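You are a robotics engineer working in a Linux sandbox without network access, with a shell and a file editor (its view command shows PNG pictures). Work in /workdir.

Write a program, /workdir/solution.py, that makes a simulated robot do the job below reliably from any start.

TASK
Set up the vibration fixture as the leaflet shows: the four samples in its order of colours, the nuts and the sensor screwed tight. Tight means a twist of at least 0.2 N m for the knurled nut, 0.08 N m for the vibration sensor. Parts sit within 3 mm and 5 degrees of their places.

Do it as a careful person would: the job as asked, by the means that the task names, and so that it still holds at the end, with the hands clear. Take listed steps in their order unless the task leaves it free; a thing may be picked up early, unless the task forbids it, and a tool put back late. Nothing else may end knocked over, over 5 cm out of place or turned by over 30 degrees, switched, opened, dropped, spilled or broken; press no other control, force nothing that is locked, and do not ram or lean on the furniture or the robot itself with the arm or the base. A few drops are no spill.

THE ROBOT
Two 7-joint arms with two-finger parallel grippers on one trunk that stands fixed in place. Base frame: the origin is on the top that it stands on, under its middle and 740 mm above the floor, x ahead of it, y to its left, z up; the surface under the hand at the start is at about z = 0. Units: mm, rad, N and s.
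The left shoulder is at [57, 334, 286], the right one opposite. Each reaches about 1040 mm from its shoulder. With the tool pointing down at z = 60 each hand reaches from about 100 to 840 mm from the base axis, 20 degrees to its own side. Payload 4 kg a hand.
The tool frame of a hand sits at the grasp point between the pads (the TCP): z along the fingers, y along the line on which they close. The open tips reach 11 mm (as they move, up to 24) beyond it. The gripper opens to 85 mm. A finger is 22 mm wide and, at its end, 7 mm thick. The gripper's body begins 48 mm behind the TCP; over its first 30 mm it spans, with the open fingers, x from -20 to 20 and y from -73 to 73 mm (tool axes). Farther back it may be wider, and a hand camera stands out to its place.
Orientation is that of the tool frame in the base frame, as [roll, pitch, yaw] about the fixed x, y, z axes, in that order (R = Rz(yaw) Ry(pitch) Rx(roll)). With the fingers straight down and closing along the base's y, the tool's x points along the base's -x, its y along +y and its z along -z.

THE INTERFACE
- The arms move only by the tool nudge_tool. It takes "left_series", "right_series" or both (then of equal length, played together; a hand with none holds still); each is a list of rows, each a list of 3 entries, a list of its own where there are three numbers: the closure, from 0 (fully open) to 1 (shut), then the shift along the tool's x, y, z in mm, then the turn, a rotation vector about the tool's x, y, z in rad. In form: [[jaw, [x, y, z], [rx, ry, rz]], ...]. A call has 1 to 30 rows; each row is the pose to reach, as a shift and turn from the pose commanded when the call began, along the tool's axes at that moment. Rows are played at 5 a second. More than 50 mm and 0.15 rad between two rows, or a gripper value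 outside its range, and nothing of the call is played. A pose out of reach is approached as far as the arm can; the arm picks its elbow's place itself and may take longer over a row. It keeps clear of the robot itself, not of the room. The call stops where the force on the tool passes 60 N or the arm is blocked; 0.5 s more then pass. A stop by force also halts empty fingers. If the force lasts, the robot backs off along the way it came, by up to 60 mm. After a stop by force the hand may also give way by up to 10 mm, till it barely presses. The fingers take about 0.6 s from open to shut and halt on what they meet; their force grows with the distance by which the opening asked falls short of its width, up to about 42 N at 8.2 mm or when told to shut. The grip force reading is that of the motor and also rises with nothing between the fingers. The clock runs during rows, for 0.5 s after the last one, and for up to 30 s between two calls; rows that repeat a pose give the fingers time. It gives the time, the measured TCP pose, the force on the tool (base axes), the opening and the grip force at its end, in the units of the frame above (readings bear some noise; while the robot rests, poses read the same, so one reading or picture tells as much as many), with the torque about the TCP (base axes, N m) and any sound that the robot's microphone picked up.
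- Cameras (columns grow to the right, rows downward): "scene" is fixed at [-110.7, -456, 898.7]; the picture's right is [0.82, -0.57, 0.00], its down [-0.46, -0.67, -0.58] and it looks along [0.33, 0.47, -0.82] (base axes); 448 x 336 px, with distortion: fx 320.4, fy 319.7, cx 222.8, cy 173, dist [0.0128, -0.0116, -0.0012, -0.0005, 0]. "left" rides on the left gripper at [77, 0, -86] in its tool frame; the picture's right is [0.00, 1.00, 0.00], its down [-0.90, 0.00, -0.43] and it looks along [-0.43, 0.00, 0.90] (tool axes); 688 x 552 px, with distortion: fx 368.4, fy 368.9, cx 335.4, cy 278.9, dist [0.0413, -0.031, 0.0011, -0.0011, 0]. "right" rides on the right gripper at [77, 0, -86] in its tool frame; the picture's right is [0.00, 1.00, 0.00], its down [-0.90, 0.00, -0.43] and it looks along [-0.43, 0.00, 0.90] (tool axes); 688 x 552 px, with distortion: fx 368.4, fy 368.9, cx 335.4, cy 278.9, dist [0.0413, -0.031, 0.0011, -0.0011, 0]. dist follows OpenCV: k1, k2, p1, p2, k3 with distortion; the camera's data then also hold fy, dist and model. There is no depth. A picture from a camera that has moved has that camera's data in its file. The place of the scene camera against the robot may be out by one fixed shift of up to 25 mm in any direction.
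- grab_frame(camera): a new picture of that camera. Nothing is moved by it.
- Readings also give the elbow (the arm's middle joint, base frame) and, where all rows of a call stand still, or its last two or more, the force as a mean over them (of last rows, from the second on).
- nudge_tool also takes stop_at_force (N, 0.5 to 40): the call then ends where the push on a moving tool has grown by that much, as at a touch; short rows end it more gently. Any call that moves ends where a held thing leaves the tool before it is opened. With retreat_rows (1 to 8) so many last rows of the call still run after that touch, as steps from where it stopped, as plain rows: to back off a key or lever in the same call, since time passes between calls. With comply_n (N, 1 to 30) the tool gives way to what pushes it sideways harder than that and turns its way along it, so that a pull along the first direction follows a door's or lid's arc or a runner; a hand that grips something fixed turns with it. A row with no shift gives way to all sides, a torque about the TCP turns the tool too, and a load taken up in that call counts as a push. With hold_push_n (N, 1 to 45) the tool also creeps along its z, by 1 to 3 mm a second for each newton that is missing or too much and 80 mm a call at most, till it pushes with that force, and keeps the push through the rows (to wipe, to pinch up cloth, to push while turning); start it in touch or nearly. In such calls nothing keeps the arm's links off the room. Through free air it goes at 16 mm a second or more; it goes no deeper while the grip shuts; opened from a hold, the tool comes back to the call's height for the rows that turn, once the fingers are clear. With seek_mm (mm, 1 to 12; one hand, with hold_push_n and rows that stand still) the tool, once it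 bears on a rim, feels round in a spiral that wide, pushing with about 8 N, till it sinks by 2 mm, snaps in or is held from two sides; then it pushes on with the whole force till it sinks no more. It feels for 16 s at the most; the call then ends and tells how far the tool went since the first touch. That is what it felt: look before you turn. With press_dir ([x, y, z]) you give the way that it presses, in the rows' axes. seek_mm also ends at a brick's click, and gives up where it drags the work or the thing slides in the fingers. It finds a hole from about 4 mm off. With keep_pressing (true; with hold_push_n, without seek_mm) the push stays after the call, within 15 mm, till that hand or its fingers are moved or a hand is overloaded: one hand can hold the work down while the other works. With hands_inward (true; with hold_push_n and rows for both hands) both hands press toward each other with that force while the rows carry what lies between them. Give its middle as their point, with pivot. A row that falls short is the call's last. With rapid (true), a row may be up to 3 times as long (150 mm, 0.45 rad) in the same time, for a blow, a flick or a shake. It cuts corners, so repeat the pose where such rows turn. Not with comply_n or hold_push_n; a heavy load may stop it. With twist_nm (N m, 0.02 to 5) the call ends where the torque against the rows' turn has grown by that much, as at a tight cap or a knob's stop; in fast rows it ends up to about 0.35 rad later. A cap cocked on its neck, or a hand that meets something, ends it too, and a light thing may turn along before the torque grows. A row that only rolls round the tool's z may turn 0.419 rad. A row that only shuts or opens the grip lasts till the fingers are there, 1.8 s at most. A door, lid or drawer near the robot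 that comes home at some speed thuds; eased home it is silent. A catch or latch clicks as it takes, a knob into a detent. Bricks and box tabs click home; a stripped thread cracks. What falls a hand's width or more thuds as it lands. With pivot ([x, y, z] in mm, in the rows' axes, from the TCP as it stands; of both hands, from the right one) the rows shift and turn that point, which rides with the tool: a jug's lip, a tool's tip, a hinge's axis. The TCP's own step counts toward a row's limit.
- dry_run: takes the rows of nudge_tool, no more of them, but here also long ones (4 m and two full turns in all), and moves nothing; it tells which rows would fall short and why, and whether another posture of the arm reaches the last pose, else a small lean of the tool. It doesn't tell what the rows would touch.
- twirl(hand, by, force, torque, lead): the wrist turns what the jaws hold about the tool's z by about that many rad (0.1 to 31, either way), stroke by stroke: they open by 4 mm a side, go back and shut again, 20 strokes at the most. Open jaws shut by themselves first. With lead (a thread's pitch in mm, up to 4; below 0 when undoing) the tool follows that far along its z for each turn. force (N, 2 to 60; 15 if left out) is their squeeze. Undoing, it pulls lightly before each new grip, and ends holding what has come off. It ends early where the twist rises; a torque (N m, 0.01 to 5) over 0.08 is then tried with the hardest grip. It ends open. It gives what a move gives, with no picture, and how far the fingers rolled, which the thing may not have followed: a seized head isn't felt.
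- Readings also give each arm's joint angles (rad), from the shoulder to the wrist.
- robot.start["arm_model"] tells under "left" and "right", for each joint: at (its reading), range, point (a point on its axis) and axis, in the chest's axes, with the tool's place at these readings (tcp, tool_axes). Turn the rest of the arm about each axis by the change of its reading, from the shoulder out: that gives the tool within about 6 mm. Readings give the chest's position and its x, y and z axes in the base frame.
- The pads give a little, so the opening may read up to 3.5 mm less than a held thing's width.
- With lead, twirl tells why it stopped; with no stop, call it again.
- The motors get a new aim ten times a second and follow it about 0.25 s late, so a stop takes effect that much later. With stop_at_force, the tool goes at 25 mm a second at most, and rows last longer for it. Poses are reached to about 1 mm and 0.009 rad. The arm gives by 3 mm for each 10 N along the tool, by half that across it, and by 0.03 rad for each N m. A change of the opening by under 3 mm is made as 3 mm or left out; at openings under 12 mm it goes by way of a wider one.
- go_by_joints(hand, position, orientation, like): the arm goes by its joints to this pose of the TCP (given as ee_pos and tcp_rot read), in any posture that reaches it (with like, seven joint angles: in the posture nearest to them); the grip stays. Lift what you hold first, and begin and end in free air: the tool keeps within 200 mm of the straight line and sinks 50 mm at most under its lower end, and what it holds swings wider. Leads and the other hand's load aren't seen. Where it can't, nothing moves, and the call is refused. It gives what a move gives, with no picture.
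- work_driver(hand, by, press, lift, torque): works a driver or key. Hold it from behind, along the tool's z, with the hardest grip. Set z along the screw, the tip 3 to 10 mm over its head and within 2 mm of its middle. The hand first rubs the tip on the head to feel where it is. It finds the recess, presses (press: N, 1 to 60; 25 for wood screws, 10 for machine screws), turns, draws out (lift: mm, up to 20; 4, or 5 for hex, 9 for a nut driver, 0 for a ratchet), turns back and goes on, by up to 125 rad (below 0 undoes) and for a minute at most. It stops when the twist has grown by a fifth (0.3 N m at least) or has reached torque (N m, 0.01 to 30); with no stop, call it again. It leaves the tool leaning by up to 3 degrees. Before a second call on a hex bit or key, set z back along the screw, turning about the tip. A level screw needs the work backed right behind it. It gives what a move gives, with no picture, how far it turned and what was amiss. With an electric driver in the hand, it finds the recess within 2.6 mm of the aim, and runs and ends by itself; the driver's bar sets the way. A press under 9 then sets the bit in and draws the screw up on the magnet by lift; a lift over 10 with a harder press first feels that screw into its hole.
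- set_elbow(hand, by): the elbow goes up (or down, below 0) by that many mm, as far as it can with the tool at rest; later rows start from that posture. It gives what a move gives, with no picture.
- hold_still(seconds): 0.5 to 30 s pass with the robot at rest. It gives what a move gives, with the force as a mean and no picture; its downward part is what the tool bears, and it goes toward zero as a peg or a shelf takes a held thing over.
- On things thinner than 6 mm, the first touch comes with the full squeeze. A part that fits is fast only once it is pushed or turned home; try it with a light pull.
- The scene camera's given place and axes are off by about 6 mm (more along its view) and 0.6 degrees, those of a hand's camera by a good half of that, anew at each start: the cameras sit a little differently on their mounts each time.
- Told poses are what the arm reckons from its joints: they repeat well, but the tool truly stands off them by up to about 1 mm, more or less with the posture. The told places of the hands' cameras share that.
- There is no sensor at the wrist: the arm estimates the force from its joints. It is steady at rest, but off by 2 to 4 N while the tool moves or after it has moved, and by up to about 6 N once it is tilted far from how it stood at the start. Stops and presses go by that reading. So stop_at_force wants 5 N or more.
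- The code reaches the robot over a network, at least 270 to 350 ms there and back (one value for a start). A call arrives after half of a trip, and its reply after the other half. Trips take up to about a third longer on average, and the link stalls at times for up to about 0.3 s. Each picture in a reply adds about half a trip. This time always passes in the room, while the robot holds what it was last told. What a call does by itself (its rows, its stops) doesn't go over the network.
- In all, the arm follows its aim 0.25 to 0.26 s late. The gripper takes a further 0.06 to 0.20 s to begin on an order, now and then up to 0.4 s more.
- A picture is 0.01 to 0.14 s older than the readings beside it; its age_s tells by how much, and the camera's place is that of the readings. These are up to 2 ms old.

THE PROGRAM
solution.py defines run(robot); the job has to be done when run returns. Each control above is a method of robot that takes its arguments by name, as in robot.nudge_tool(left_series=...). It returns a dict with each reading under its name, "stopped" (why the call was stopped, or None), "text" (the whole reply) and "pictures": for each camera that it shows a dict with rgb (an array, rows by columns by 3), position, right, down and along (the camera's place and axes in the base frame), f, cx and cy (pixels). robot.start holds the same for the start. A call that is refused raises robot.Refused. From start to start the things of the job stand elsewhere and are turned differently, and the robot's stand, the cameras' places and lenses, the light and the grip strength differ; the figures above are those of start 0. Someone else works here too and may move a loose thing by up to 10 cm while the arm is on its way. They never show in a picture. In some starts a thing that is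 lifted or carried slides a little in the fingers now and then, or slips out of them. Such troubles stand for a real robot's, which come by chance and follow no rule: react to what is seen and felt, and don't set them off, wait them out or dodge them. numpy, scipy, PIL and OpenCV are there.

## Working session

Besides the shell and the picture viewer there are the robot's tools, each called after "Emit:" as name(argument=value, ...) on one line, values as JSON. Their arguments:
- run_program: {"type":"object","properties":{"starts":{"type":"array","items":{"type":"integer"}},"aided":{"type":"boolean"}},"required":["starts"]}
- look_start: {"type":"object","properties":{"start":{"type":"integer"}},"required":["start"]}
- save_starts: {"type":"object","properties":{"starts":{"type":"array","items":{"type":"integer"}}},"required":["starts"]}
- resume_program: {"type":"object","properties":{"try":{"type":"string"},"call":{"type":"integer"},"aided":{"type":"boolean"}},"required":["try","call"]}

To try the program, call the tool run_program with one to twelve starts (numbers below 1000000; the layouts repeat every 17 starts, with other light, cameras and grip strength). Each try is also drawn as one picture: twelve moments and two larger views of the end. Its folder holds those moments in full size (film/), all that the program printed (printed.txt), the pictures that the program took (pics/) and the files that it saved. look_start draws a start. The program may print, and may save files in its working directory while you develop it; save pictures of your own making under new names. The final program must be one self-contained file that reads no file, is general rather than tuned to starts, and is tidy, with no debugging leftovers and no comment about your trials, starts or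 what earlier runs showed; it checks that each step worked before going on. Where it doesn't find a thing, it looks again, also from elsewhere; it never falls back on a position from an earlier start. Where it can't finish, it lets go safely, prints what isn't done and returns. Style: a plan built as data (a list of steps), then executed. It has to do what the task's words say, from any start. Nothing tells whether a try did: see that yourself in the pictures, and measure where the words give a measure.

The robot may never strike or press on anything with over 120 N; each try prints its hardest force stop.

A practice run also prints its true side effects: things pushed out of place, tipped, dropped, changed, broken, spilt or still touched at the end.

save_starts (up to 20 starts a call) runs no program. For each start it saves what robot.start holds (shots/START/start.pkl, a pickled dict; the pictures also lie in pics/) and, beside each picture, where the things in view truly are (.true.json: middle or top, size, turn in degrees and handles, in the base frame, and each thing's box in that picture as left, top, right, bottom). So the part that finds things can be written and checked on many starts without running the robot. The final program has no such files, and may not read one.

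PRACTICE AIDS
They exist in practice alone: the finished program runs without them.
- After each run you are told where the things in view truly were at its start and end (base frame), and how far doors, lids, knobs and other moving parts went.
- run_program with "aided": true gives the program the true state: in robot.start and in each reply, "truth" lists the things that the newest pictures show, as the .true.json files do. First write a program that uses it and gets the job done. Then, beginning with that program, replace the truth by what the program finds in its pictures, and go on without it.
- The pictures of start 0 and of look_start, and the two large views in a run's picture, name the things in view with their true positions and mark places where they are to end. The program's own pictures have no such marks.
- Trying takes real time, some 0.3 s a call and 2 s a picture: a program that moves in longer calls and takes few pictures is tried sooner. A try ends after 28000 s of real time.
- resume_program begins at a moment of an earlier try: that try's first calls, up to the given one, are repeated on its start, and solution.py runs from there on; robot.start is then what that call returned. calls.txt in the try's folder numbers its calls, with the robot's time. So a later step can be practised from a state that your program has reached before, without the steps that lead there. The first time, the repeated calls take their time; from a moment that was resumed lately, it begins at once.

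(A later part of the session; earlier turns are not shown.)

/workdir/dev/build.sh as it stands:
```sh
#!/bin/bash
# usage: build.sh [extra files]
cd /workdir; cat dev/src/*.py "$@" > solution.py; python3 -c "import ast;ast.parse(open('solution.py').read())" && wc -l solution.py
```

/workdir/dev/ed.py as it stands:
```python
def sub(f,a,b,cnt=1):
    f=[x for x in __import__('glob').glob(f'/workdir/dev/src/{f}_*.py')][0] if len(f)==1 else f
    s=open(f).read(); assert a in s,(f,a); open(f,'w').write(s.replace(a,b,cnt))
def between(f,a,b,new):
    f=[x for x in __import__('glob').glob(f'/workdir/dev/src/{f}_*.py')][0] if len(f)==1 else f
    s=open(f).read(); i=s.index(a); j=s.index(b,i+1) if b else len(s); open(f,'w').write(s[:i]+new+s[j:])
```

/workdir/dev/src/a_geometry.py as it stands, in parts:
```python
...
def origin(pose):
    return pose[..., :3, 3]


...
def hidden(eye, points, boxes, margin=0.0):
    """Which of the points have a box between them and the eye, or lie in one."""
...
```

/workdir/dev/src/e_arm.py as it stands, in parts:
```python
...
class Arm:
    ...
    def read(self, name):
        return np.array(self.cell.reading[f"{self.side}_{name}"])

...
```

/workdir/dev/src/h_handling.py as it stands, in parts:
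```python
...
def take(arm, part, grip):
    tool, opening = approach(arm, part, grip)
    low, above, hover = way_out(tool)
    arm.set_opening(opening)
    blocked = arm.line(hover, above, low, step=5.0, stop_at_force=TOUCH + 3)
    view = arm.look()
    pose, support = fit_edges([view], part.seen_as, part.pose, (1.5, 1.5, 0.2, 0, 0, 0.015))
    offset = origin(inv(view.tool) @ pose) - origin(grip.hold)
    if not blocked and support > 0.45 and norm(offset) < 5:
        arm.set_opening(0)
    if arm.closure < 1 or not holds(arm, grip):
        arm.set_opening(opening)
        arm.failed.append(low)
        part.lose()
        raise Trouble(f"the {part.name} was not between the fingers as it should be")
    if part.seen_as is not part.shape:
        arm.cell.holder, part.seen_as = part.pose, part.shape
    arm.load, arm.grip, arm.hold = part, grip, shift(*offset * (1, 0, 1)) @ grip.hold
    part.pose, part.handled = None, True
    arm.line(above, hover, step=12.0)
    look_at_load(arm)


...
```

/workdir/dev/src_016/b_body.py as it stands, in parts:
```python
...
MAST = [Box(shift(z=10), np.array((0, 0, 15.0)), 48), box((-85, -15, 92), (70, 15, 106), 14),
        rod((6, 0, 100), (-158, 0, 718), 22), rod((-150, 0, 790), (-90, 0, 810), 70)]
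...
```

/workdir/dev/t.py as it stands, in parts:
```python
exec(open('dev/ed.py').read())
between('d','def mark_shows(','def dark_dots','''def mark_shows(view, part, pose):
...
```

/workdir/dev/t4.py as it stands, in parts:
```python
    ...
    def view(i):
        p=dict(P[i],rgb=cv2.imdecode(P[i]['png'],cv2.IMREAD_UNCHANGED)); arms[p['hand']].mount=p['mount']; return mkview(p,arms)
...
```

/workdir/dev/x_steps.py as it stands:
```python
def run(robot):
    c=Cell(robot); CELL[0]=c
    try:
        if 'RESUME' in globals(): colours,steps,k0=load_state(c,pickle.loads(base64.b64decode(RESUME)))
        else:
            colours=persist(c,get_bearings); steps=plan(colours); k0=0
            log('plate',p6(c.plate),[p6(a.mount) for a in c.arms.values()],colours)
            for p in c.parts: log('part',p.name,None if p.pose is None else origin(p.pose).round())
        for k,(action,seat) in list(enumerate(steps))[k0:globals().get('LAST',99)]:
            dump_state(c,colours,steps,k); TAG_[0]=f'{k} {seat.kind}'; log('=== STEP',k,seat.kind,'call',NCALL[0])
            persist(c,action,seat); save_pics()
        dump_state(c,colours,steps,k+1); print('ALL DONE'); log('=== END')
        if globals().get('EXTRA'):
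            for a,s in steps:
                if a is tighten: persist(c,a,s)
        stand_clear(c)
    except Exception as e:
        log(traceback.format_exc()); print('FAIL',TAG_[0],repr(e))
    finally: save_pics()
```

```bash
cd /workdir && cat dev/sf2.py; python3 dev/sf2.py 021_start6:63 021_start9:129 021_start9:131 021_start9:132 021_start9:135 021_start9:138; sed -n '897,990p' runs/021_start9/log.txt | grep -v "fit \|sure " | sed 's/q \[[^]]*\]//' | cut -c1-170
```

```text
exec(open('dev/lib.py').read())
ims=[]
for arg in sys.argv[1:]:
    run,i=arg.split(':'); i=int(i); P=load_pics(run); F=pickle.load(open(f'/workdir/runs/{run}/fits.pkl','rb'))
    p=P[i]; a=A(p['hand']); a.mount=p['mount']; v=mkview(p,{p['hand']:a})
    k,name,p0,p1,su,*_=[f for f in F if f[0]==i and f[1]!='PLATE'][-1]
    sh=globals().get(name) if name!='sample' else sample_shape('red')
    u=v.project(apply(p1,sh.corners)); u=u[(u>0).all(1)&(u<(688,552)).all(1)]; c=(u.min(0)+u.max(0))/2; h=int(np.ptp(u,axis=0).max()/2)+15
    im=Image.fromarray((255*(v.rgb/255.)**0.7).astype(np.uint8)).crop((int(c[0])-h,int(c[1])-h,int(c[0])+h,int(c[1])+h)).resize((620,620),Image.BICUBIC); d=ImageDraw.Draw(im)
    pts=apply(p1,sh.outline(apply(inv(p1),[v.eye])[0])[0]); pts=pts[v.shows(pts)]
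    for x,y in (v.project(pts)+.5-c.astype(int)+h)*310/h: d.ellipse((x-1,y-1,x+1,y+1),fill=(255,0,255))
    d.text((3,3),f'{arg} {su:.2f}',fill='red'); ims.append(im)
sheet(ims,'dev/m1.png',min(3,len(ims)))
[ 1270] < TROUBLE take the nut was not between the fingers as it should be
[ 1270] PRINT Mishap: the nut was not between the fingers as it should be
[ 1270] > recover 
[ 1271] 547 nudge r4 {'stop_at_force': 15} t=1098 [121.3  93.   47.6] F [ 0.4 -0.3 -0.9] M [-0.07  0.11  0.02] w 40.8 q  
[ 1273] 548 nudge r4  t=1100 [121.3  93.4  93. ] F [ 1.2  1.5 -0.7] M [-0.28  0.17  0.03] w 40.8 q  
[ 1274] 549 nudge r2  t=1102 [121.3  93.4  92.6] F [ 1.1  1.5 -0.8] M [-0.28  0.16  0.03] w 85.2 q  
[ 1276] 551 nudge r5  t=1104 [139.8 120.5 235.6] F [ 0.3  0.1 -1.4] M [0.02 0.08 0.08] w 85.2 q  
[ 1277] 552 PIC 130 right
[ 1277]   SEARCH [('nut', [82.0, 12.0, 8.0])]
[ 1280]   move cost 8.0 stop True 3s
[ 1280] > take right nut [82. 12.  8.] grip 2
[ 1284] 554 nudge r5  t=1110 [114.2  10.8  87.6] F [0.5 1.3 0.4] M [-0.3   0.07  0.18] w 85.2 q  
[ 1285] 555 PIC 131 right
[ 1286] 556 nudge r2  t=1112 [114.3  10.5  87.5] F [-0.4 -0.1 -0.9] M [-0.16  0.07  0.1 ] w 40.8 q  
[ 1290] 557 nudge r15 {'stop_at_force': 10.0} t=1116 [91.8 10.8 27.8] F [-0.1  0.8 -1. ] M [-0.21  0.11  0.41] w 40.8  
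[ 1291] 558 PIC 132 right
[ 1292] 559 nudge r2  t=1118 [92. 11. 28.] F [ 0.1  0.9 -1. ] M [-0.22  0.14  0.4 ] w 40.8 q  
[ 1292] < TROUBLE take the nut was not between the fingers as it should be
[ 1292] PRINT Mishap: the nut was not between the fingers as it should be
[ 1292] > recover 
[ 1293] 560 nudge r4 {'stop_at_force': 15} t=1120 [91.8 10.7 48.2] F [-0.3 -0.2 -1.4] M [-0.05  0.14  0.19] w 40.8 q  
[ 1294] 561 nudge r4  t=1121 [115.6  10.8  86.5] F [-0.4  1.4 -2.6] M [-0.34  0.14  0.28] w 40.8 q  
[ 1295] 562 nudge r2  t=1123 [115.4  10.7  86.3] F [-0.4  1.4 -2.6] M [-0.33  0.15  0.28] w 84.8 q  
[ 1297] 564 nudge r4  t=1125 [198.5   1.  214.2] F [-0.2  1.1 -1. ] M [-0.15  0.11  0.19] w 84.8 q  
[ 1298] 565 PIC 133 right
[ 1298]   SEARCH [('nut', [82.0, 11.0, 8.0])]
[ 1301]   move cost 8.8 stop True 3s
[ 1301] > take left nut [82. 11.  8.] grip 2
[ 1308] 567 nudge r22  t=1135 [ 354.8 -506.6  410.5] F [ 1.   0.6 -1.6] M [-0.17  0.21  0.  ] w 84.8  
[ 1311] 568 nudge r6  t=1137 [ 291.7 -720.2  410.8] F [ 0.3  0.6 -1.5] M [-0.21  0.    0.15] w 84.8 q  
[ 1316] 570 nudge l22  t=1143 [145.7  32.6 410.9] F [-0.1  0.9  0.6] M [-0.29 -0.1   0.16] w 84.8  
[ 1318] 571 nudge l9  t=1146 [116.1  10.6  87.6] F [0.3 1.3 1.3] M [-0.34 -0.09  0.17] w 84.8  
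[ 1319] 572 PIC 134 left
[ 1320] 573 nudge l2  t=1148 [116.1  10.7  87.6] F [0.3 1.3 1.2] M [-0.36 -0.09  0.17] w 40.8 q  
[ 1323] 574 nudge l15 {'stop_at_force': 10.0} t=1152 [90.9 11.  28.5] F [0.4 1.1 2.2] M [-0.33 -0.13  0.22] w 40.8  
[ 1324] 575 PIC 135 left
[ 1325] 576 nudge l2  t=1154 [91.1 11.  28.7] F [0.3 1.1 2.2] M [-0.3  -0.13  0.2 ] w 40.8 q  
[ 1325] < TROUBLE take the nut was not between the fingers as it should be
[ 1325] PRINT Mishap: the nut was not between the fingers as it should be
[ 1325] > recover 
[ 1326] 577 nudge l4 {'stop_at_force': 15} t=1155 [91.1 11.3 49.4] F [-0.9  1.   0.8] M [-0.31 -0.21  0.16] w 40.8 q  
[ 1327] 578 nudge l4  t=1157 [114.8  11.2  87.4] F [-2.5  0.   0.3] M [-0.17 -0.52  0.03] w 40.8 q  
[ 1329] 579 nudge l2  t=1159 [114.8  11.   87. ] F [-1.9  0.2  0.4] M [-0.2  -0.46  0.09] w 85.2 q  
[ 1330] 581 nudge l4  t=1161 [199.5   1.4 214.5] F [-1.6  1.3  0.4] M [-0.51 -0.37  0.1 ] w 85.2 q  
[ 1331] 582 PIC 136 left
[ 1331]   SEARCH [('nut', [82.0, 12.0, 8.0])]
[ 1335]   move cost 10.7 stop True 4s
[ 1335] > take left nut [82. 12.  8.] grip 5
[ 1341] 584 nudge l22  t=1171 [136.4  14.9 121.1] F [-0.5  0.   0.7] M [-0.19 -0.23 -0.03] w 85.2  
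[ 1342] 585 nudge l8  t=1173 [114.6  19.8  86.3] F [-0.6 -0.1  1. ] M [-0.15 -0.37  0.21] w 85.2  
[ 1344] 586 PIC 137 left
[ 1346] 587 nudge l2  t=1176 [114.7  19.6  86.6] F [-0.7  0.   1. ] M [-0.17 -0.37  0.22] w 40.5 q  
[ 1348] 588 nudge l15 {'stop_at_force': 10.0} t=1180 [91.3 13.3 29.2] F [-0.1  0.9  1.8] M [-0.28 -0.26  0.24] w 40.5  
[ 1350] 589 PIC 138 left
[ 1352] 590 nudge l2  t=1182 [91.3 13.2 29.5] F [-0.1  0.9  1.9] M [-0.29 -0.26  0.24] w 25.2 q  
[ 1355] 591 nudge l6  t=1184 [115.3  20.   86.8] F [-0.7  0.3 -1.9] M [-0.29 -0.12  0.06] w 25.2 q  
[ 1356] 592 PIC 139 left
[ 1356]   HOLD [ 1.84  0.57 -0.13] [ 0.02  0.47 -0.  ] true-est knurled nut [-1.34  0.68  0.84] tilt 0
[ 1356] > put_down [ 410.5  -198.56    7.5 ] [0. 0. 0.]
[ 1366] 594 nudge l22  t=1190 [ 419.3 -168.4   87.4] F [-0.5 -4.   0. ] M [ 0.55 -0.04 -0.03] w 25.2  
[ 1367] 595 nudge l1  t=1192 [ 418.7 -169.1   87.6] F [ 0.4 -2.7 -0.7] M [ 0.33  0.07 -0.13] w 25.2 q  
[ 1369] 596 PIC 140 left
[ 1369]   HOLD [ 1.99  0.57 -0.17] [0.02 0.5  0.  ] true-est knurled nut [-1.57  0.49  1.11] tilt 1
[ 1374] 597 nudge l16 {'stop_at_force': 7.0} t=1196 [ 413.  -191.1   29. ] F [-1.2  0.3  3.8] M [-0.06  0.    0.15] w 25.2  
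[ 1376] 598 nudge l2  t=1198 [ 412.9 -191.1   28.9] F [-0.2 -1.3 -0.4] M [-0.06 -0.05  0.12] w 41.1 q  
[ 1377] 599 nudge l4 {'stop_at_force': 15} t=1200 [ 413.4 -191.1   47.4] F [ 0.1 -1.  -2.2] M [-0.12 -0.01 -0.14] w 41.1 q  
[ 1378] 600 nudge l4  t=1202 [ 419.2 -167.4   85.7] F [-0.4 -2.3 -0.2] M [ 0.18 -0.24 -0.03] w 41.1 q  
[ 1380] 601 nudge l2  t=1203 [ 418.8 -167.8   85.3] F [ 0.8 -0.9 -0.5] M [-0.05 -0.1  -0.08] w 85.2 q  
[ 1380]   move cost 1.1 stop False 0s
[ 1380] > take left nut [ 411. -199.    8.] grip 0
[ 1383] 603 nudge l14  t=1208 [ 411.3 -199.4   92.7] F [-0.5  0.6 -1.6] M [ 0.01 -0.16  0.1 ] w 85.2  
[ 1385] 604 PIC 141 left
```

View /workdir/dev/m1.png

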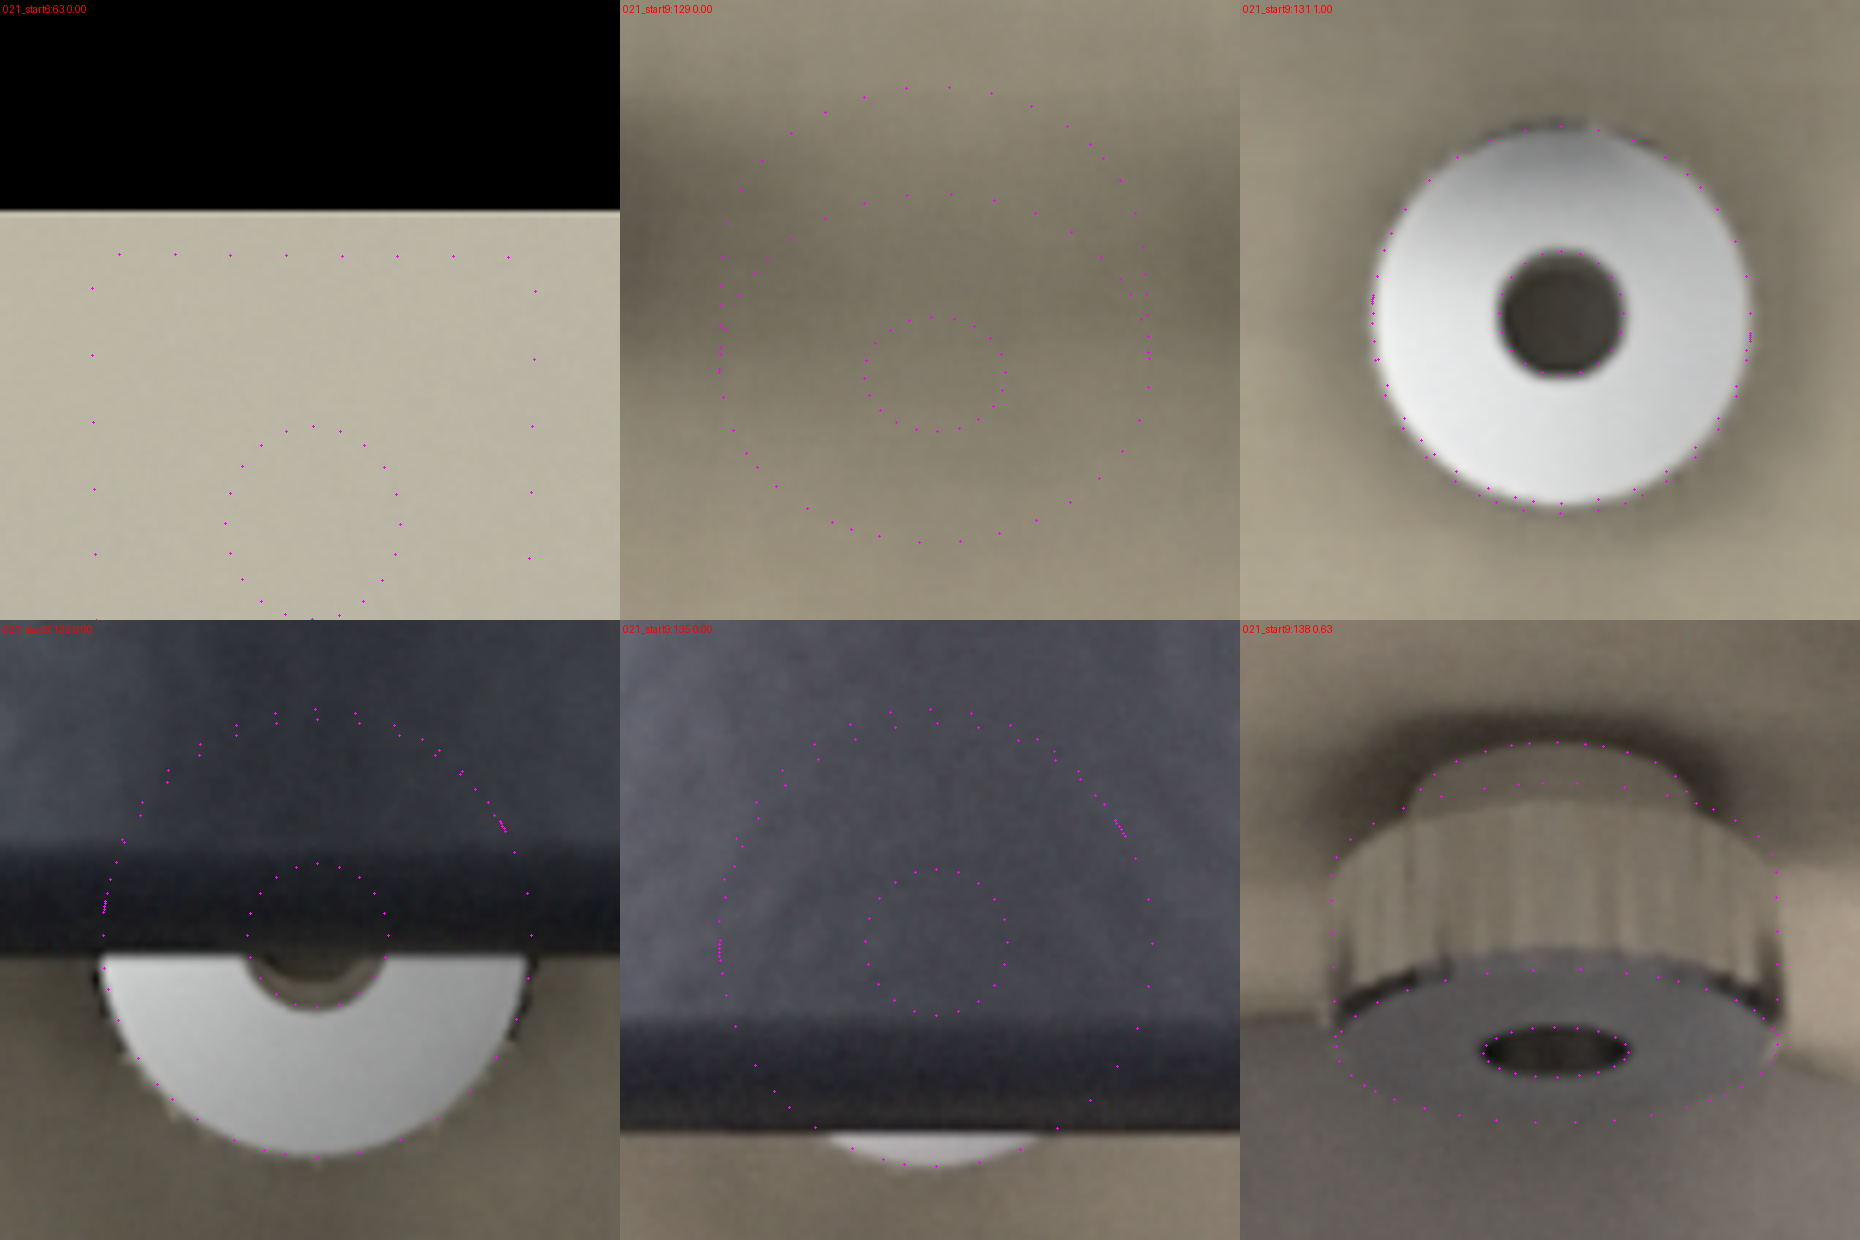

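```bash
cd /workdir && python3 - <<'E'
exec(open('dev/ed.py').read())
sub('h','''    offset = origin(inv(view.tool) @ pose) - origin(grip.hold)
    if not blocked and support > 0.45 and norm(offset) < 5:
''','''    offset = origin(inv(view.tool) @ (pose if support > 0.45 else part.pose)) - origin(grip.hold)
    behind_mast = hidden(view.eye, origin(part.pose)[None], MAST, 3.0).all()
    if not blocked and (support > 0.45 or behind_mast) and norm(offset) < 5:
''')
E
grep -n "PRINT\|=== STEP" runs/021_start8/log.txt | cut -c1-150 | grep -B1 PRINT; dev/build.sh dev/hooks.py dev/x_steps.py
```

```text
610:[  856] === STEP 9 nut call 366
635:[  896] PRINT Mishap: the right arm stopped in row 5 (right hand): the held thing left the tool; the commanded pose is now the measured one
674:[  921] PRINT Mishap: the right arm stopped in row 4 (right hand): the held thing left the tool; the commanded pose is now the measured one
820:[ 1140] === STEP 10 nut call 483
841:[ 1167] PRINT Mishap: the left arm stopped in row 5 (left hand): the held thing left the tool; the commanded pose is now the measured one
870:[ 1180] PRINT Mishap: the nut is no longer where it was
--
1674:[ 3120] === STEP 21 sensor call 998
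1744:[ 3181] PRINT Mishap: the left arm stopped in row 5 (left hand): the held thing left the tool; the commanded pose is now the measured one
--
1899:[ 3335] === STEP 23 tag call 1124
1945:[ 3372] PRINT ALL DONE
2206 solution.py
```

Emit:
run_program(starts=[11,12,13,14], aided=true)

```text
start 11: the program ran to its end; ended at 2048 s after 942 calls; force stops 0; side effects: none; picture: runs/022_start11/film.png
truly, at the start (base frame, mm): vee saddle middle [249.0, 236.0, 10.0], turned 9.0 degrees; clamp bar middle [274.0, 423.0, 6.0], turned 161.0 degrees; vee saddle middle [300.0, 309.0, 10.0], turned 8.0 degrees; clamp bar middle [424.0, 99.0, 6.0], turned 87.0 degrees; red mated pair middle [410.0, -102.0, 13.0], turned 3.0 degrees; blue mated pair middle [132.0, 32.0, 13.0], turned -4.0 degrees; white mated pair middle [228.0, -373.0, 13.0], turned 35.0 degrees; green mated pair middle [293.0, -201.0, 13.0], turned -22.0 degrees; sensor block middle [180.0, -199.0, 14.0], turned -152.0 degrees; lot tag middle [450.0, -262.0, 31.0], turned -111.0 degrees; knurled nut middle [205.0, -267.0, 8.0], turned -105.0 degrees; knurled nut middle [404.0, -379.0, 8.0], turned 67.0 degrees; knurled nut middle [70.0, -108.0, 8.0], turned 132.0 degrees; vibration sensor middle [197.0, -111.0, 9.0], turned -173.0 degrees; tag holder middle [450.0, -262.0, 12.0], turned -111.0 degrees; leaflet middle [574.0, 130.0, 133.0], turned -90.0 degrees
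truly, at the end (base frame, mm): vee saddle middle [332.0, 51.0, 28.0], turned -90.0 degrees; clamp bar middle [267.0, 50.0, 55.0], turned 90.0 degrees; vee saddle middle [268.0, 51.0, 28.0], turned 90.0 degrees; clamp bar middle [331.0, 50.0, 55.0], turned 90.0 degrees; red mated pair middle [301.0, 114.0, 40.0], turned 90.0 degrees; blue mated pair middle [300.0, 72.0, 40.0], turned -90.0 degrees; white mated pair middle [300.0, 30.0, 40.0], turned 90.0 degrees; green mated pair middle [300.0, -12.0, 40.0], turned -90.0 degrees; sensor block middle [214.0, 95.0, 32.0], turned -89.0 degrees; lot tag middle [210.0, 0.0, 41.0], turned -90.0 degrees; knurled nut middle [268.0, 146.0, 69.0], turned -164.0 degrees; knurled nut middle [332.0, 146.0, 69.0], turned 173.0 degrees; knurled nut middle [268.0, -46.0, 69.0], turned 57.0 degrees; knurled nut middle [332.0, -46.0, 69.0], turned 107.0 degrees; vibration sensor middle [214.0, 95.0, 55.0], turned 60.0 degrees
ALL DONE

start 12: the program ran to its end; ended at 2808 s after 1187 calls; force stops 0; side effects: none; picture: runs/022_start12/film.png
truly, at the start (base frame, mm): vee saddle middle [340.0, 263.0, 10.0], turned 13.0 degrees; clamp bar middle [269.0, 337.0, 6.0], turned 0.0 degrees; vee saddle middle [317.0, 508.0, 10.0], turned -17.0 degrees; clamp bar middle [336.0, 400.0, 6.0], turned -1.0 degrees; red mated pair middle [539.0, -157.0, 13.0], turned 72.0 degrees; blue mated pair middle [88.0, 60.0, 13.0], turned -3.0 degrees; white mated pair middle [414.0, -66.0, 13.0], turned 168.0 degrees; green mated pair middle [275.0, -244.0, 13.0], turned -9.0 degrees; sensor block middle [316.0, -135.0, 14.0], turned -149.0 degrees; lot tag middle [416.0, -322.0, 31.0], turned -84.0 degrees; knurled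 nut middle [164.0, -207.0, 8.0], turned -37.0 degrees; knurled nut middle [137.0, 20.0, 8.0], turned 25.0 degrees; knurled nut middle [216.0, -213.0, 8.0], turned -104.0 degrees; knurled nut middle [341.0, -290.0, 8.0], turned 14.0 degrees; vibration sensor middle [203.0, -374.0, 9.0], turned 153.0 degrees; leaflet middle [582.0, 202.0, 133.0], turned -87.0 degrees
truly, at the end (base frame, mm): vee saddle middle [268.0, 51.0, 28.0], turned 90.0 degrees; clamp bar middle [268.0, 50.0, 55.0], turned -90.0 degrees; vee saddle middle [332.0, 51.0, 28.0], turned -90.0 degrees; clamp bar middle [332.0, 50.0, 55.0], turned -90.0 degrees; red mated pair middle [300.0, 114.0, 40.0], turned 90.0 degrees; blue mated pair middle [299.0, 72.0, 40.0], turned -90.0 degrees; white mated pair middle [300.0, 30.0, 40.0], turned 90.0 degrees; green mated pair middle [301.0, -12.0, 40.0], turned 90.0 degrees; sensor block middle [214.0, 94.0, 32.0], turned -90.0 degrees; lot tag middle [209.0, 0.0, 41.0], turned 90.0 degrees; knurled nut middle [332.0, 146.0, 69.0], turned -60.0 degrees; knurled nut middle [268.0, -46.0, 69.0], turned -35.0 degrees; knurled nut middle [268.0, 146.0, 69.0], turned -162.0 degrees; vibration sensor middle [214.0, 94.0, 55.0], turned 63.0 degrees
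Mishap: the right arm stopped in row 6 (right hand): the held thing left the tool; the commanded pose is now t
Mishap: the nut does not come tight on its seat
Mishap: the right arm stopped in row 6 (right hand): the held thing left the tool; the commanded pose is now t
Mishap: the tag was not between the fingers as it should be
Mishap: the tag was not between the fingers as it should be
Mishap: the tag was not between the fingers as it should be
ALL DONE

start 13: the program ran to its end; ended at 2244 s after 1047 calls; force stops 0; side effects: none; picture: runs/022_start13/film.png
truly, at the start (base frame, mm): vee saddle middle [226.0, 212.0, 10.0], turned 180.0 degrees; clamp bar middle [333.0, 352.0, 6.0], turned -4.0 degrees; vee saddle middle [241.0, 285.0, 10.0], turned -10.0 degrees; clamp bar middle [244.0, 475.0, 6.0], turned 17.0 degrees; red mated pair middle [469.0, -237.0, 13.0], turned 169.0 degrees; blue mated pair middle [210.0, -399.0, 13.0], turned 54.0 degrees; white mated pair middle [237.0, -275.0, 13.0], turned 55.0 degrees; green mated pair middle [484.0, -391.0, 13.0], turned 55.0 degrees; sensor block middle [129.0, 6.0, 14.0], turned -169.0 degrees; lot tag middle [392.0, -257.0, 31.0], turned -96.0 degrees; knurled nut middle [147.0, -78.0, 8.0], turned 142.0 degrees; knurled nut middle [399.0, -56.0, 8.0], turned 55.0 degrees; knurled nut middle [236.0, -132.0, 8.0], turned -50.0 degrees; knurled nut middle [394.0, -156.0, 8.0], turned -119.0 degrees; vibration sensor middle [409.0, 173.0, 9.0], turned 78.0 degrees; leaflet middle [573.0, 136.0, 133.0], turned -92.0 degrees
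truly, at the end (base frame, mm): vee saddle middle [268.0, 51.0, 28.0], turned 90.0 degrees; clamp bar middle [268.0, 50.0, 55.0], turned -90.0 degrees; vee saddle middle [332.0, 51.0, 28.0], turned -90.0 degrees; clamp bar middle [332.0, 50.0, 55.0], turned -90.0 degrees; red mated pair middle [300.0, 114.0, 40.0], turned -90.0 degrees; blue mated pair middle [301.0, 72.0, 40.0], turned -90.0 degrees; white mated pair middle [300.0, 30.0, 40.0], turned 90.0 degrees; green mated pair middle [300.0, -12.0, 40.0], turned 90.0 degrees; sensor block middle [214.0, 95.0, 32.0], turned 91.0 degrees; lot tag middle [209.0, 0.0, 41.0], turned -90.0 degrees; knurled nut middle [332.0, 146.0, 69.0], turned 125.0 degrees; knurled nut middle [268.0, 146.0, 69.0], turned -34.0 degrees; knurled nut middle [332.0, -46.0, 69.0], turned -83.0 degrees; knurled nut middle [268.0, -46.0, 69.0], turned 170.0 degrees; vibration sensor middle [214.0, 95.0, 55.0], turned 61.0 degrees
Mishap: the left arm stopped in row 3 (left hand): the held thing left the tool; the commanded pose is now the
Mishap: the left arm stopped in row 6 (left hand): the held thing left the tool; the commanded pose is now the
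Mishap: the nut was not between the fingers as it should be
ALL DONE

start 14: the program ran to its end; ended at 2266 s after 4282 calls; force stops 0; side effects: none; picture: runs/022_start14/film.png
truly, at the start (base frame, mm): vee saddle middle [363.0, 185.0, 10.0], turned 146.0 degrees; clamp bar middle [337.0, 372.0, 6.0], turned 16.0 degrees; vee saddle middle [335.0, 291.0, 10.0], turned -1.0 degrees; clamp bar middle [354.0, 516.0, 6.0], turned -26.0 degrees; red mated pair middle [570.0, -319.0, 13.0], turned 151.0 degrees; blue mated pair middle [407.0, -39.0, 13.0], turned 44.0 degrees; white mated pair middle [347.0, -412.0, 13.0], turned 178.0 degrees; green mated pair middle [265.0, -120.0, 13.0], turned -69.0 degrees; sensor block middle [211.0, -357.0, 14.0], turned 176.0 degrees; lot tag middle [398.0, -229.0, 31.0], turned -79.0 degrees; knurled nut middle [355.0, -149.0, 8.0], turned 165.0 degrees; knurled nut middle [170.0, -141.0, 8.0], turned -129.0 degrees; knurled nut middle [84.0, -49.0, 8.0], turned -95.0 degrees; knurled nut middle [486.0, -193.0, 8.0], turned -41.0 degrees; vibration sensor middle [-6.0, -202.0, 9.0], turned 81.0 degrees; leaflet middle [584.0, 162.0, 133.0], turned -91.0 degrees
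truly, at the end (base frame, mm): vee saddle middle [268.0, 51.0, 28.0], turned 90.0 degrees; clamp bar middle [337.0, 372.0, 6.0], turned 16.0 degrees; vee saddle middle [332.0, 51.0, 28.0], turned 90.0 degrees; clamp bar middle [354.0, 516.0, 6.0], turned -26.0 degrees; red mated pair middle [301.0, 114.0, 41.0], turned -90.0 degrees; blue mated pair middle [300.0, 72.0, 41.0], turned 90.0 degrees; white mated pair middle [347.0, -412.0, 13.0], turned 178.0 degrees; green mated pair middle [265.0, -120.0, 13.0], turned -69.0 degrees; sensor block middle [211.0, -357.0, 14.0], turned 176.0 degrees; lot tag middle [398.0, -229.0, 31.0], turned -79.0 degrees; knurled nut middle [355.0, -149.0, 8.0], turned 165.0 degrees; knurled nut middle [170.0, -141.0, 8.0], turned -129.0 degrees; knurled nut middle [84.0, -49.0, 8.0], turned -95.0 degrees; knurled nut middle [486.0, -193.0, 8.0], turned -41.0 degrees; vibration sensor middle [-6.0, -202.0, 9.0], turned 81.0 degrees; tag holder middle [398.0, -229.0, 12.0], turned -79.0 degrees
Mishap: the right hand finds no way to [ 570. -319.   96.]
Mishap: the right hand finds no way to [ 570. -319.   96.]
Mishap: the right hand finds no way to [ 570. -319.   96.]
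Mishap: the right hand finds no way to [ 570. -319.   96.]
Mishap: the right hand finds no way to [ 546. -364.   97.]
Mishap: the right arm stopped in row 6 (right hand): the held thing left the tool; the commanded pose is now t
Mishap: the right arm stopped in row 5 (right hand): the held thing left the tool; the commanded pose is now t
Mishap: the right hand finds no way to [ 348. -412.   96.]
Mishap: the right hand finds no way to [ 349. -396.   96.]
Mishap: the right hand finds no way to [ 347. -427.   96.]
Mishap: the right hand finds no way to [ 347. -427.   96.]
Mishap: the right hand finds no way to [ 290. -720.  410.]
Mishap: the right hand finds no way to [ 290. -720.  410.]
Mishap: the right hand finds no way to [ 290. -720.  410.]
Mishap: the right hand finds no way to [ 290. -720.  410.]
FAIL 4 white sample Trouble('8 tries have failed')
```

```bash
cd /workdir; L=runs/022_start14/log.txt; grep -n "STEP\|PRINT\|AFRESH\|afresh\|> take" $L | cut -c1-170 | head -70; grep " dry " $L | sed 's/.* dry //; s/[0-9.-]\+/N/g' | sort | uniq -c | sort -rn | head
```

```text
49:[   96] > AFRESH right [ 0.76  0.49 -1.23  1.84 -0.03  1.6   1.73]
53:[  104] < afresh [ 0.22  0.27 -0.03  1.15  0.01  1.72  1.2 ]
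54:[  106] > AFRESH right [ 0.22  0.27 -0.03  1.15  0.01  1.72  1.2 ]
57:[  110] < afresh [ 0.21  0.27 -0.03  1.14  0.01  1.73  1.2 ]
64:[  124] > AFRESH right [-3.06  0.84  1.34  1.29 -0.34  1.76  2.17]
87:[  143] < afresh [-3.01 -0.24  2.78  1.27  0.09  1.65  0.05]
96:[  145] > AFRESH right [-3.01 -0.24  2.78  1.27  0.09  1.65  0.05]
131:[  158] < afresh [-3.01 -0.24  2.78  1.27  0.08  1.64  0.04]
140:[  160] > AFRESH right [-3.01 -0.24  2.78  1.27  0.08  1.64  0.04]
175:[  171] < afresh [-3.01 -0.24  2.78  1.27  0.08  1.64  0.04]
184:[  174] > AFRESH right [-3.01 -0.24  2.78  1.27  0.08  1.64  0.04]
219:[  185] < afresh [-3.01 -0.24  2.78  1.27  0.08  1.64  0.04]
228:[  187] > AFRESH right [-3.01 -0.24  2.78  1.27  0.08  1.64  0.04]
263:[  198] < afresh [-3.01 -0.24  2.78  1.27  0.08  1.64  0.04]
272:[  201] > AFRESH right [-3.01 -0.24  2.78  1.27  0.08  1.64  0.04]
307:[  212] < afresh [-3.01 -0.24  2.78  1.27  0.08  1.64  0.04]
316:[  215] > AFRESH right [-3.01 -0.24  2.78  1.27  0.08  1.64  0.04]
351:[  226] < afresh [-3.01 -0.24  2.78  1.27  0.08  1.64  0.04]
371:[  253] === STEP 0 saddle call 366
373:[  253] > take right saddle [336. 292.  10.] grip 0
374:[  253] > AFRESH right [-1.89 -0.49  2.37  1.26  0.45  1.26 -0.44]
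409:[  281] < afresh [-3.05 -0.23  2.74  1.28  0.09  1.64  0.05]
426:[  295] > AFRESH right [-2.08 -1.05  2.64  0.96  0.72  1.22 -1.59]
461:[  322] < afresh [-3.06 -0.24  2.72  1.28  0.1   1.64 -0.49]
486:[  344] === STEP 1 saddle call 457
488:[  345] > take right saddle [363. 185.  10.] grip 10
489:[  345] > AFRESH right [-2.86 -0.55  2.43  1.95  0.36  0.59  0.41]
524:[  360] < afresh [-3.08 -0.24  2.69  1.28  0.1   1.64  0.03]
542:[  373] > AFRESH right [-2.57 -0.99  2.37  1.24  0.68  1.17  1.19]
577:[  399] < afresh [-3.08 -0.24  2.69  1.28  0.1   1.64  0.02]
596:[  416] > take right saddle [371. 280.  10.] grip 0
597:[  416] > AFRESH right [-2.25 -0.96  2.6   1.17  0.6   1.05 -0.94]
632:[  432] < afresh [-3.08 -0.24  2.69  1.28  0.1   1.65 -0.49]
653:[  447] > AFRESH right [-2.24 -0.96  2.62  1.18  0.72  0.96 -1.02]
688:[  475] < afresh [-3.06 -0.25  2.7   1.27  0.11  1.65 -0.49]
713:[  500] === STEP 2 red sample call 635
715:[  501] > take right red sample [ 570. -319.   13.] grip 1
716:[  501] > AFRESH right [-2.76 -0.47  2.44  2.07  0.35  0.5   0.28]
751:[  516] < afresh [-3.08 -0.24  2.69  1.28  0.1   1.64  0.03]
761:[  519] PRINT Mishap: the right hand finds no way to [ 570. -319.   96.]
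764:[  520] > take right red sample [ 570. -319.   13.] grip 1
765:[  520] > AFRESH right [-3.08 -0.24  2.69  1.28  0.1   1.64  0.03]
800:[  533] < afresh [-3.08 -0.24  2.69  1.28  0.1   1.64  0.03]
810:[  536] PRINT Mishap: the right hand finds no way to [ 570. -319.   96.]
813:[  537] > take right red sample [ 570. -319.   13.] grip 1
814:[  537] > AFRESH right [-3.08 -0.24  2.69  1.28  0.1   1.64  0.03]
849:[  550] < afresh [-3.08 -0.24  2.69  1.28  0.1   1.64  0.03]
859:[  553] PRINT Mishap: the right hand finds no way to [ 570. -319.   96.]
862:[  554] > take right red sample [ 570. -319.   13.] grip 1
863:[  554] > AFRESH right [-3.08 -0.24  2.69  1.28  0.1   1.64  0.03]
898:[  566] < afresh [-3.08 -0.24  2.69  1.28  0.1   1.64  0.03]
908:[  569] PRINT Mishap: the right hand finds no way to [ 570. -319.   96.]
911:[  573] > take right red sample [ 570. -319.   13.] grip 23
912:[  573] > AFRESH right [-3.08 -0.24  2.69  1.28  0.1   1.64  0.03]
947:[  586] < afresh [-3.08 -0.24  2.69  1.28  0.1   1.64  0.03]
957:[  589] PRINT Mishap: the right hand finds no way to [ 546. -364.   97.]
960:[  593] > take right red sample [ 570. -319.   13.] grip 23
961:[  593] > AFRESH right [-3.08 -0.24  2.69  1.28  0.1   1.64  0.03]
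996:[  606] < afresh [-3.08 -0.24  2.69  1.28  0.1   1.64  0.03]
1014:[  617] > AFRESH right [-3.05 -0.89  2.93  1.24  0.41  1.26  0.67]
1049:[  635] < afresh [-2.96 -0.23  2.86  1.27  0.06  1.65  0.08]
1061:[  647] > take right red sample [411.  80.  13.] grip 1
1062:[  647] > AFRESH right [-2.43 -1.15  2.61  0.74  0.5   1.64 -0.01]
1097:[  661] < afresh [-3.08 -0.25  2.68  1.27  0.11  1.65  0.03]
1111:[  670] PRINT Mishap: the right arm stopped in row 6 (right hand): the held thing left the tool; the commanded pose is now the measured one
1117:[  673] > AFRESH right [-2.62 -0.72  2.62  1.43  0.38  1.09 -0.05]
1152:[  686] < afresh [-3.08 -0.25  2.69  1.27  0.1   1.65  0.03]
1158:[  692] > take right red sample [372.  98.  13.] grip 7
1159:[  692] > AFRESH right [-2.81 -0.35  2.58  1.77  0.18  0.8   0.11]
1194:[  705] < afresh [-3.07 -0.25  2.7   1.27  0.1   1.65  0.03]
    233 right hand would fall short: row N, N (row N: joint N, N at its end (N is at the shoulder); short
    204 right hand would fall short: row N, N, N, N, N, N, N, N, N, N (row N: joint N, N at its end (N i
    189 right hand would fall short: row N, N, N, N, N, N (row N: joint N, N at its end (N is at the shoulde
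    158 right hand would fall short: row N, N, N (row N: joint N, N at its end (N is at the shoulder); short
    158 right hand would fall short: row N, N (row N: joint N, N at its end (N is at the shoulder); short by
    156 right hand would fall short: row N, N, N, N, N, N, N, N (row N: joint N, N at its end (N is at the
    153 right hand would fall short: row N (row N: joint N, N at its end (N is at the shoulder); short by 
    113 right hand would fall short: row N, N, N, N, N, N, N (row N: joint N, N at its end (N is at the sh
    110 right hand would fall short: row N, N, N, N, N, N (row N: joint N, N at its end (N is at the should
    107 right hand would fall short: row N, N, N, N, N, N (row N: joint N, N at its end (N is at the shou
```

```bash
cd /workdir && L=runs/022_start14/log.txt; sed -n '40,100p' $L | cut -c1-330 | sed 's/ F \[[^]]*\] M \[[^]]*\]//'; sed -n '126,131p' $L | cut -c1-400
```

```text
[   78] 57 nudge l12  t=114 [180.9 569.6 298.6] w 85.3 q [-0.033, 0.421, 0.969, 1.752, 0.154, 1.59, -1.73] 
[   78] 58 PIC 14 left
[   82] 60 nudge l22  t=121 [243.9 656.5 363.2] w 85.3 q [-0.565, 0.298, 0.478, 1.386, 0.082, 1.667, 0.548] 
[   84] 61 nudge l16  t=125 [289.5 720.2 410.6] w 85.3 q [-0.927, 0.337, 0.185, 1.117, -0.061, 1.689, 2.238] 
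[   87] 63 nudge r20  t=130 [ 237.8 -439.1  263.3] w 85.3 q [-0.23, 0.26, 0.087, 1.901, 0.161, 1.562, 0.276] 
[   88] 64 PIC 15 right
[   92] 66 nudge r22  t=137 [222.  -16.4 296.1] w 85.3 q [0.62, 0.576, -0.609, 1.353, 0.063, 1.777, 0.86] 
[   94] 67 nudge r18  t=141 [ -26.6 -144.6  297.2] w 85.3 q [0.756, 0.492, -1.229, 1.845, -0.026, 1.597, 1.73] 
[   95] 68 PIC 16 right
[   96] > AFRESH right [ 0.76  0.49 -1.23  1.84 -0.03  1.6   1.73]
[  100] 70 nudge r22  t=149 [ 520.1 -326.1  410.9] w 85.3 q [-0.185, 0.565, -0.794, 0.941, 0.625, 1.974, 1.581] 
[  102] 71 nudge r16  t=153 [ 379.3 -290.9  411.2] w 85.3 q [-0.44, 0.038, -0.583, 1.494, 0.024, 1.614, 0.379] 
[  104] 72 go_by  {'hand': 'right', 'position': [470.0, -230.0, 430.0]} t=156 [ 470.2 -229.5  430.4] w 85.3 q [0.216, 0.269, -0.03, 1.148, 0.005, 1.724, 1.197] 
[  104] < afresh [ 0.22  0.27 -0.03  1.15  0.01  1.72  1.2 ]
[  106] > AFRESH right [ 0.22  0.27 -0.03  1.15  0.01  1.72  1.2 ]
[  109] 74 nudge r10  t=162 [ 379.3 -290.2  409.9] w 85.3 q [0.204, 0.016, 0.086, 1.515, 0.0, 1.609, 0.41] 
[  110] 75 go_by  {'hand': 'right', 'position': [470.0, -230.0, 430.0]} t=165 [ 470.1 -229.6  429.7] w 85.3 q [0.213, 0.274, -0.033, 1.143, 0.007, 1.73, 1.196] 
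[  110] < afresh [ 0.21  0.27 -0.03  1.14  0.01  1.73  1.2 ]
[  116] 77 nudge r22  t=172 [ 380.5 -608.1  393.5] w 85.3 q [-0.394, 0.04, 0.545, 1.618, -0.309, 1.232, 0.365] 
[  119] 78 nudge r22  t=177 [-185.9 -297.7  339. ] w 85.3 q [-1.88, 0.244, 1.297, 1.77, 0.154, 1.623, 1.196] 
[  120] 79 nudge r6  t=180 [-250.8  -51.4  293. ] w 85.3 q  
[  121] 80 set_e  {'hand': 'right', 'by': 84.77767089872896} t=181 [-250.6  -51.7  292.9] w 85.3 q [-3.058, 0.836, 1.339, 1.288, -0.34, 1.758, 2.166] right hand out of reach, approached as far as the arm can: row 1
[  122] 81 PIC 17 right
[  123] 82 set_e  {'hand': 'right', 'by': 84.7184559023442} t=182 [-250.6  -51.7  292.9] w 85.3 q [-3.058, 0.836, 1.339, 1.288, -0.34, 1.758, 2.166] right hand out of reach, approached as far as the arm can: row 1
[  124] > AFRESH right [-3.06  0.84  1.34  1.29 -0.34  1.76  2.17]
[  125] 83 set_e  {'hand': 'right', 'by': 84.7184559023442} t=185 [-250.6  -51.7  292.9] w 85.3 q [-3.058, 0.836, 1.339, 1.288, -0.34, 1.758, 2.166] right hand out of reach, approached as far as the arm can: row 1
[  127] 84 set_e  {'hand': 'right', 'by': 84.7184559023442} t=187 [-250.6  -51.7  292.9] w 85.3 q [-3.058, 0.836, 1.339, 1.288, -0.34, 1.758, 2.166] right hand out of reach, approached as far as the arm can: row 1
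[  130] 85 set_e  {'hand': 'right', 'by': 84.7184559023442} t=189 [-250.6  -51.7  292.8] w 85.3 q [-3.058, 0.836, 1.339, 1.288, -0.34, 1.758, 2.166] right hand out of reach, approached as far as the arm can: row 1
[  134] 87 nudge r22  t=196 [267.1  19.1 497.3] w 85.3 q [-2.642, -0.18, 2.375, 1.115, 0.281, 1.768, 1.094] 
[  137] 88 nudge r17  t=200 [ 428.6 -152.6  411.1] w 85.3 q [-3.011, -0.236, 2.784, 1.271, 0.087, 1.651, 0.047] 
[  137] 89 go_by_joints REFUSED go_by_joints was refused: it found no way there; nothing moved
[  138] 90 dry right hand would fall short: row 4, 5, 6, 7, 8, 9, 10, 11, 12, 13 (row 4: joint 1, 3 at its end (1 i
[  138] 91 dry right hand would fall short: row 4, 5, 6, 7, 8, 9 (row 4: joint 1, 3 at its end (1 is at the shoulde
[  139] 92 dry right hand would fall short: row 7, 8, 9, 10, 11, 12 (row 7: joint 1, 3 at its end (1 is at the shou
[  139] 93 dry right hand would fall short: row 5, 6, 7, 8, 9, 10, 11 (row 5: joint 1, 3 at its end (1 is at the sh
[  140] 94 dry right hand would fall short: row 9, 10, 11, 12, 13, 14, 15 (row 9: joint 1, 3 at its end (1 is at th
[  140] 95 dry right hand would fall short: row 9, 10, 11, 12, 13, 14, 15, 16, 17, 18 (row 9: joint 1, 3 at its end
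[  140] 96 dry right hand would fall short: row 2, 3, 4, 5, 6, 7, 8, 9, 10, 11, 12, 13, 14, 15, 16 (row 2: joint 1,
[  141] 97 dry right hand would fall short: row 9, 10, 11, 12, 13, 14, 15, 16, 17, 18 (row 9: joint 1, 3 at its end
[  141] 98 dry right hand would fall short: row 4, 5, 6, 7, 8, 9, 10, 11, 12, 13 (row 4: joint 1, 3 at its end (1 i
[  141] 99 dry right hand would fall short: row 3, 4, 5, 6, 7 (row 3: joint 1, 3 at its end (1 is at the shoulder);
[  141] 100 dry right hand would fall short: row 5, 6, 7, 8, 9, 10 (row 5: joint 1, 3 at its end (1 is at the should
[  142] 101 dry right hand would fall short: row 4, 5, 6, 7, 8, 9 (row 4: joint 1, 3 at its end (1 is at the shoulde
[  142] 102 dry right hand would fall short: row 5, 6, 7, 8, 9, 10, 11, 12, 13 (row 5: joint 1, 3 at its end (1 is a
[  142] 103 dry right hand would fall short: row 8, 9, 10, 11, 12, 13 (row 8: joint 1, 3 at its end (1 is at the sho
[  143] 104 dry right hand would fall short: row 6, 7, 8, 9, 10, 11 (row 6: joint 1, 3 at its end (1 is at the shoul
[  143] 105 dry right hand would fall short: row 8, 9, 10, 11, 12, 13, 14, 15, 16, 17 (row 8: joint 1, 3 at its end 
[  143] < afresh [-3.01 -0.24  2.78  1.27  0.09  1.65  0.05]
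[  143] 106 dry right hand would fall short: row 3, 4, 5, 6, 7 (row 3: joint 1, 3 at its end (1 is at the shoulder);
[  144] 107 dry right hand would fall short: row 4, 5, 6, 7, 8, 9, 10, 11 (row 4: joint 1, 3 at its end (1 is at the
[  144] 108 dry right hand would fall short: row 3, 4, 5, 6, 7, 8, 9, 10, 11, 12, 13 (row 3: joint 1, 3 at its end (
[  144] 109 dry right hand would fall short: row 4, 5, 6, 7, 8, 9, 10, 11, 12 (row 4: joint 1, 3 at its end (1 is at
[  145] 110 dry right hand would fall short: row 7, 8, 9, 10 (row 7: joint 1, 3 at its end (1 is at the shoulder); s
[  145] 111 dry right hand would fall short: row 3, 4, 5, 6, 7, 8, 9, 10, 11, 12 (row 3: joint 1, 3 at its end (1 is
[  145] 112 dry right hand would fall short: row 3, 4, 5, 6, 7, 8, 9, 10, 11, 12, 13, 14 (row 3: joint 1, 3 at its e
[  145] 113 dry right hand would fall short: row 5, 6, 7, 8, 9, 10, 11 (row 5: joint 1, 3 at its end (1 is at the sh
[  145] > AFRESH right [-3.01 -0.24  2.78  1.27  0.09  1.65  0.05]
[  146] 114 dry right hand would fall short: row 4, 5 (row 4: joint 1, 3 at its end (1 is at the shoulder); short by
[  146] 115 dry right hand would fall short: row 4, 5, 6, 7, 8, 9, 10, 11 (row 4: joint 1, 3 at its end (1 is at the
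[  146] 116 dry right hand would fall short: row 5, 6, 7 (row 5: joint 1, 3 at its end (1 is at the shoulder); short
[  147] 117 dry right hand would fall short: row 5, 6, 7, 8 (row 5: joint 1, 3 at its end (1 is at the shoulder); sh
[  156] 144 dry right hand would fall short: row 4, 5, 6, 7, 8, 9 (row 4: joint 1, 3 at its end (1 is at the shoulde
[  157] 145 dry right hand would fall short: row 7, 8, 9, 10, 11, 12 (row 7: joint 1, 3 at its end (1 is at the shou
[  157] 146 dry right hand would fall short: row 7, 8, 9, 10, 11 (row 7: joint 1, 3 at its end (1 is at the shoulder
[  157] 147 dry right hand would fall short: row 3, 4, 5, 6, 7, 8, 9, 10, 11 (row 3: joint 1, 3 at its end (1 is at 
[  158] 148 dry right hand would fall short: row 6, 7, 8, 9, 10, 11, 12, 13 (row 6: joint 1, 3 at its end (1 is at t
[  158] < afresh [-3.01 -0.24  2.78  1.27  0.08  1.64  0.04]
```

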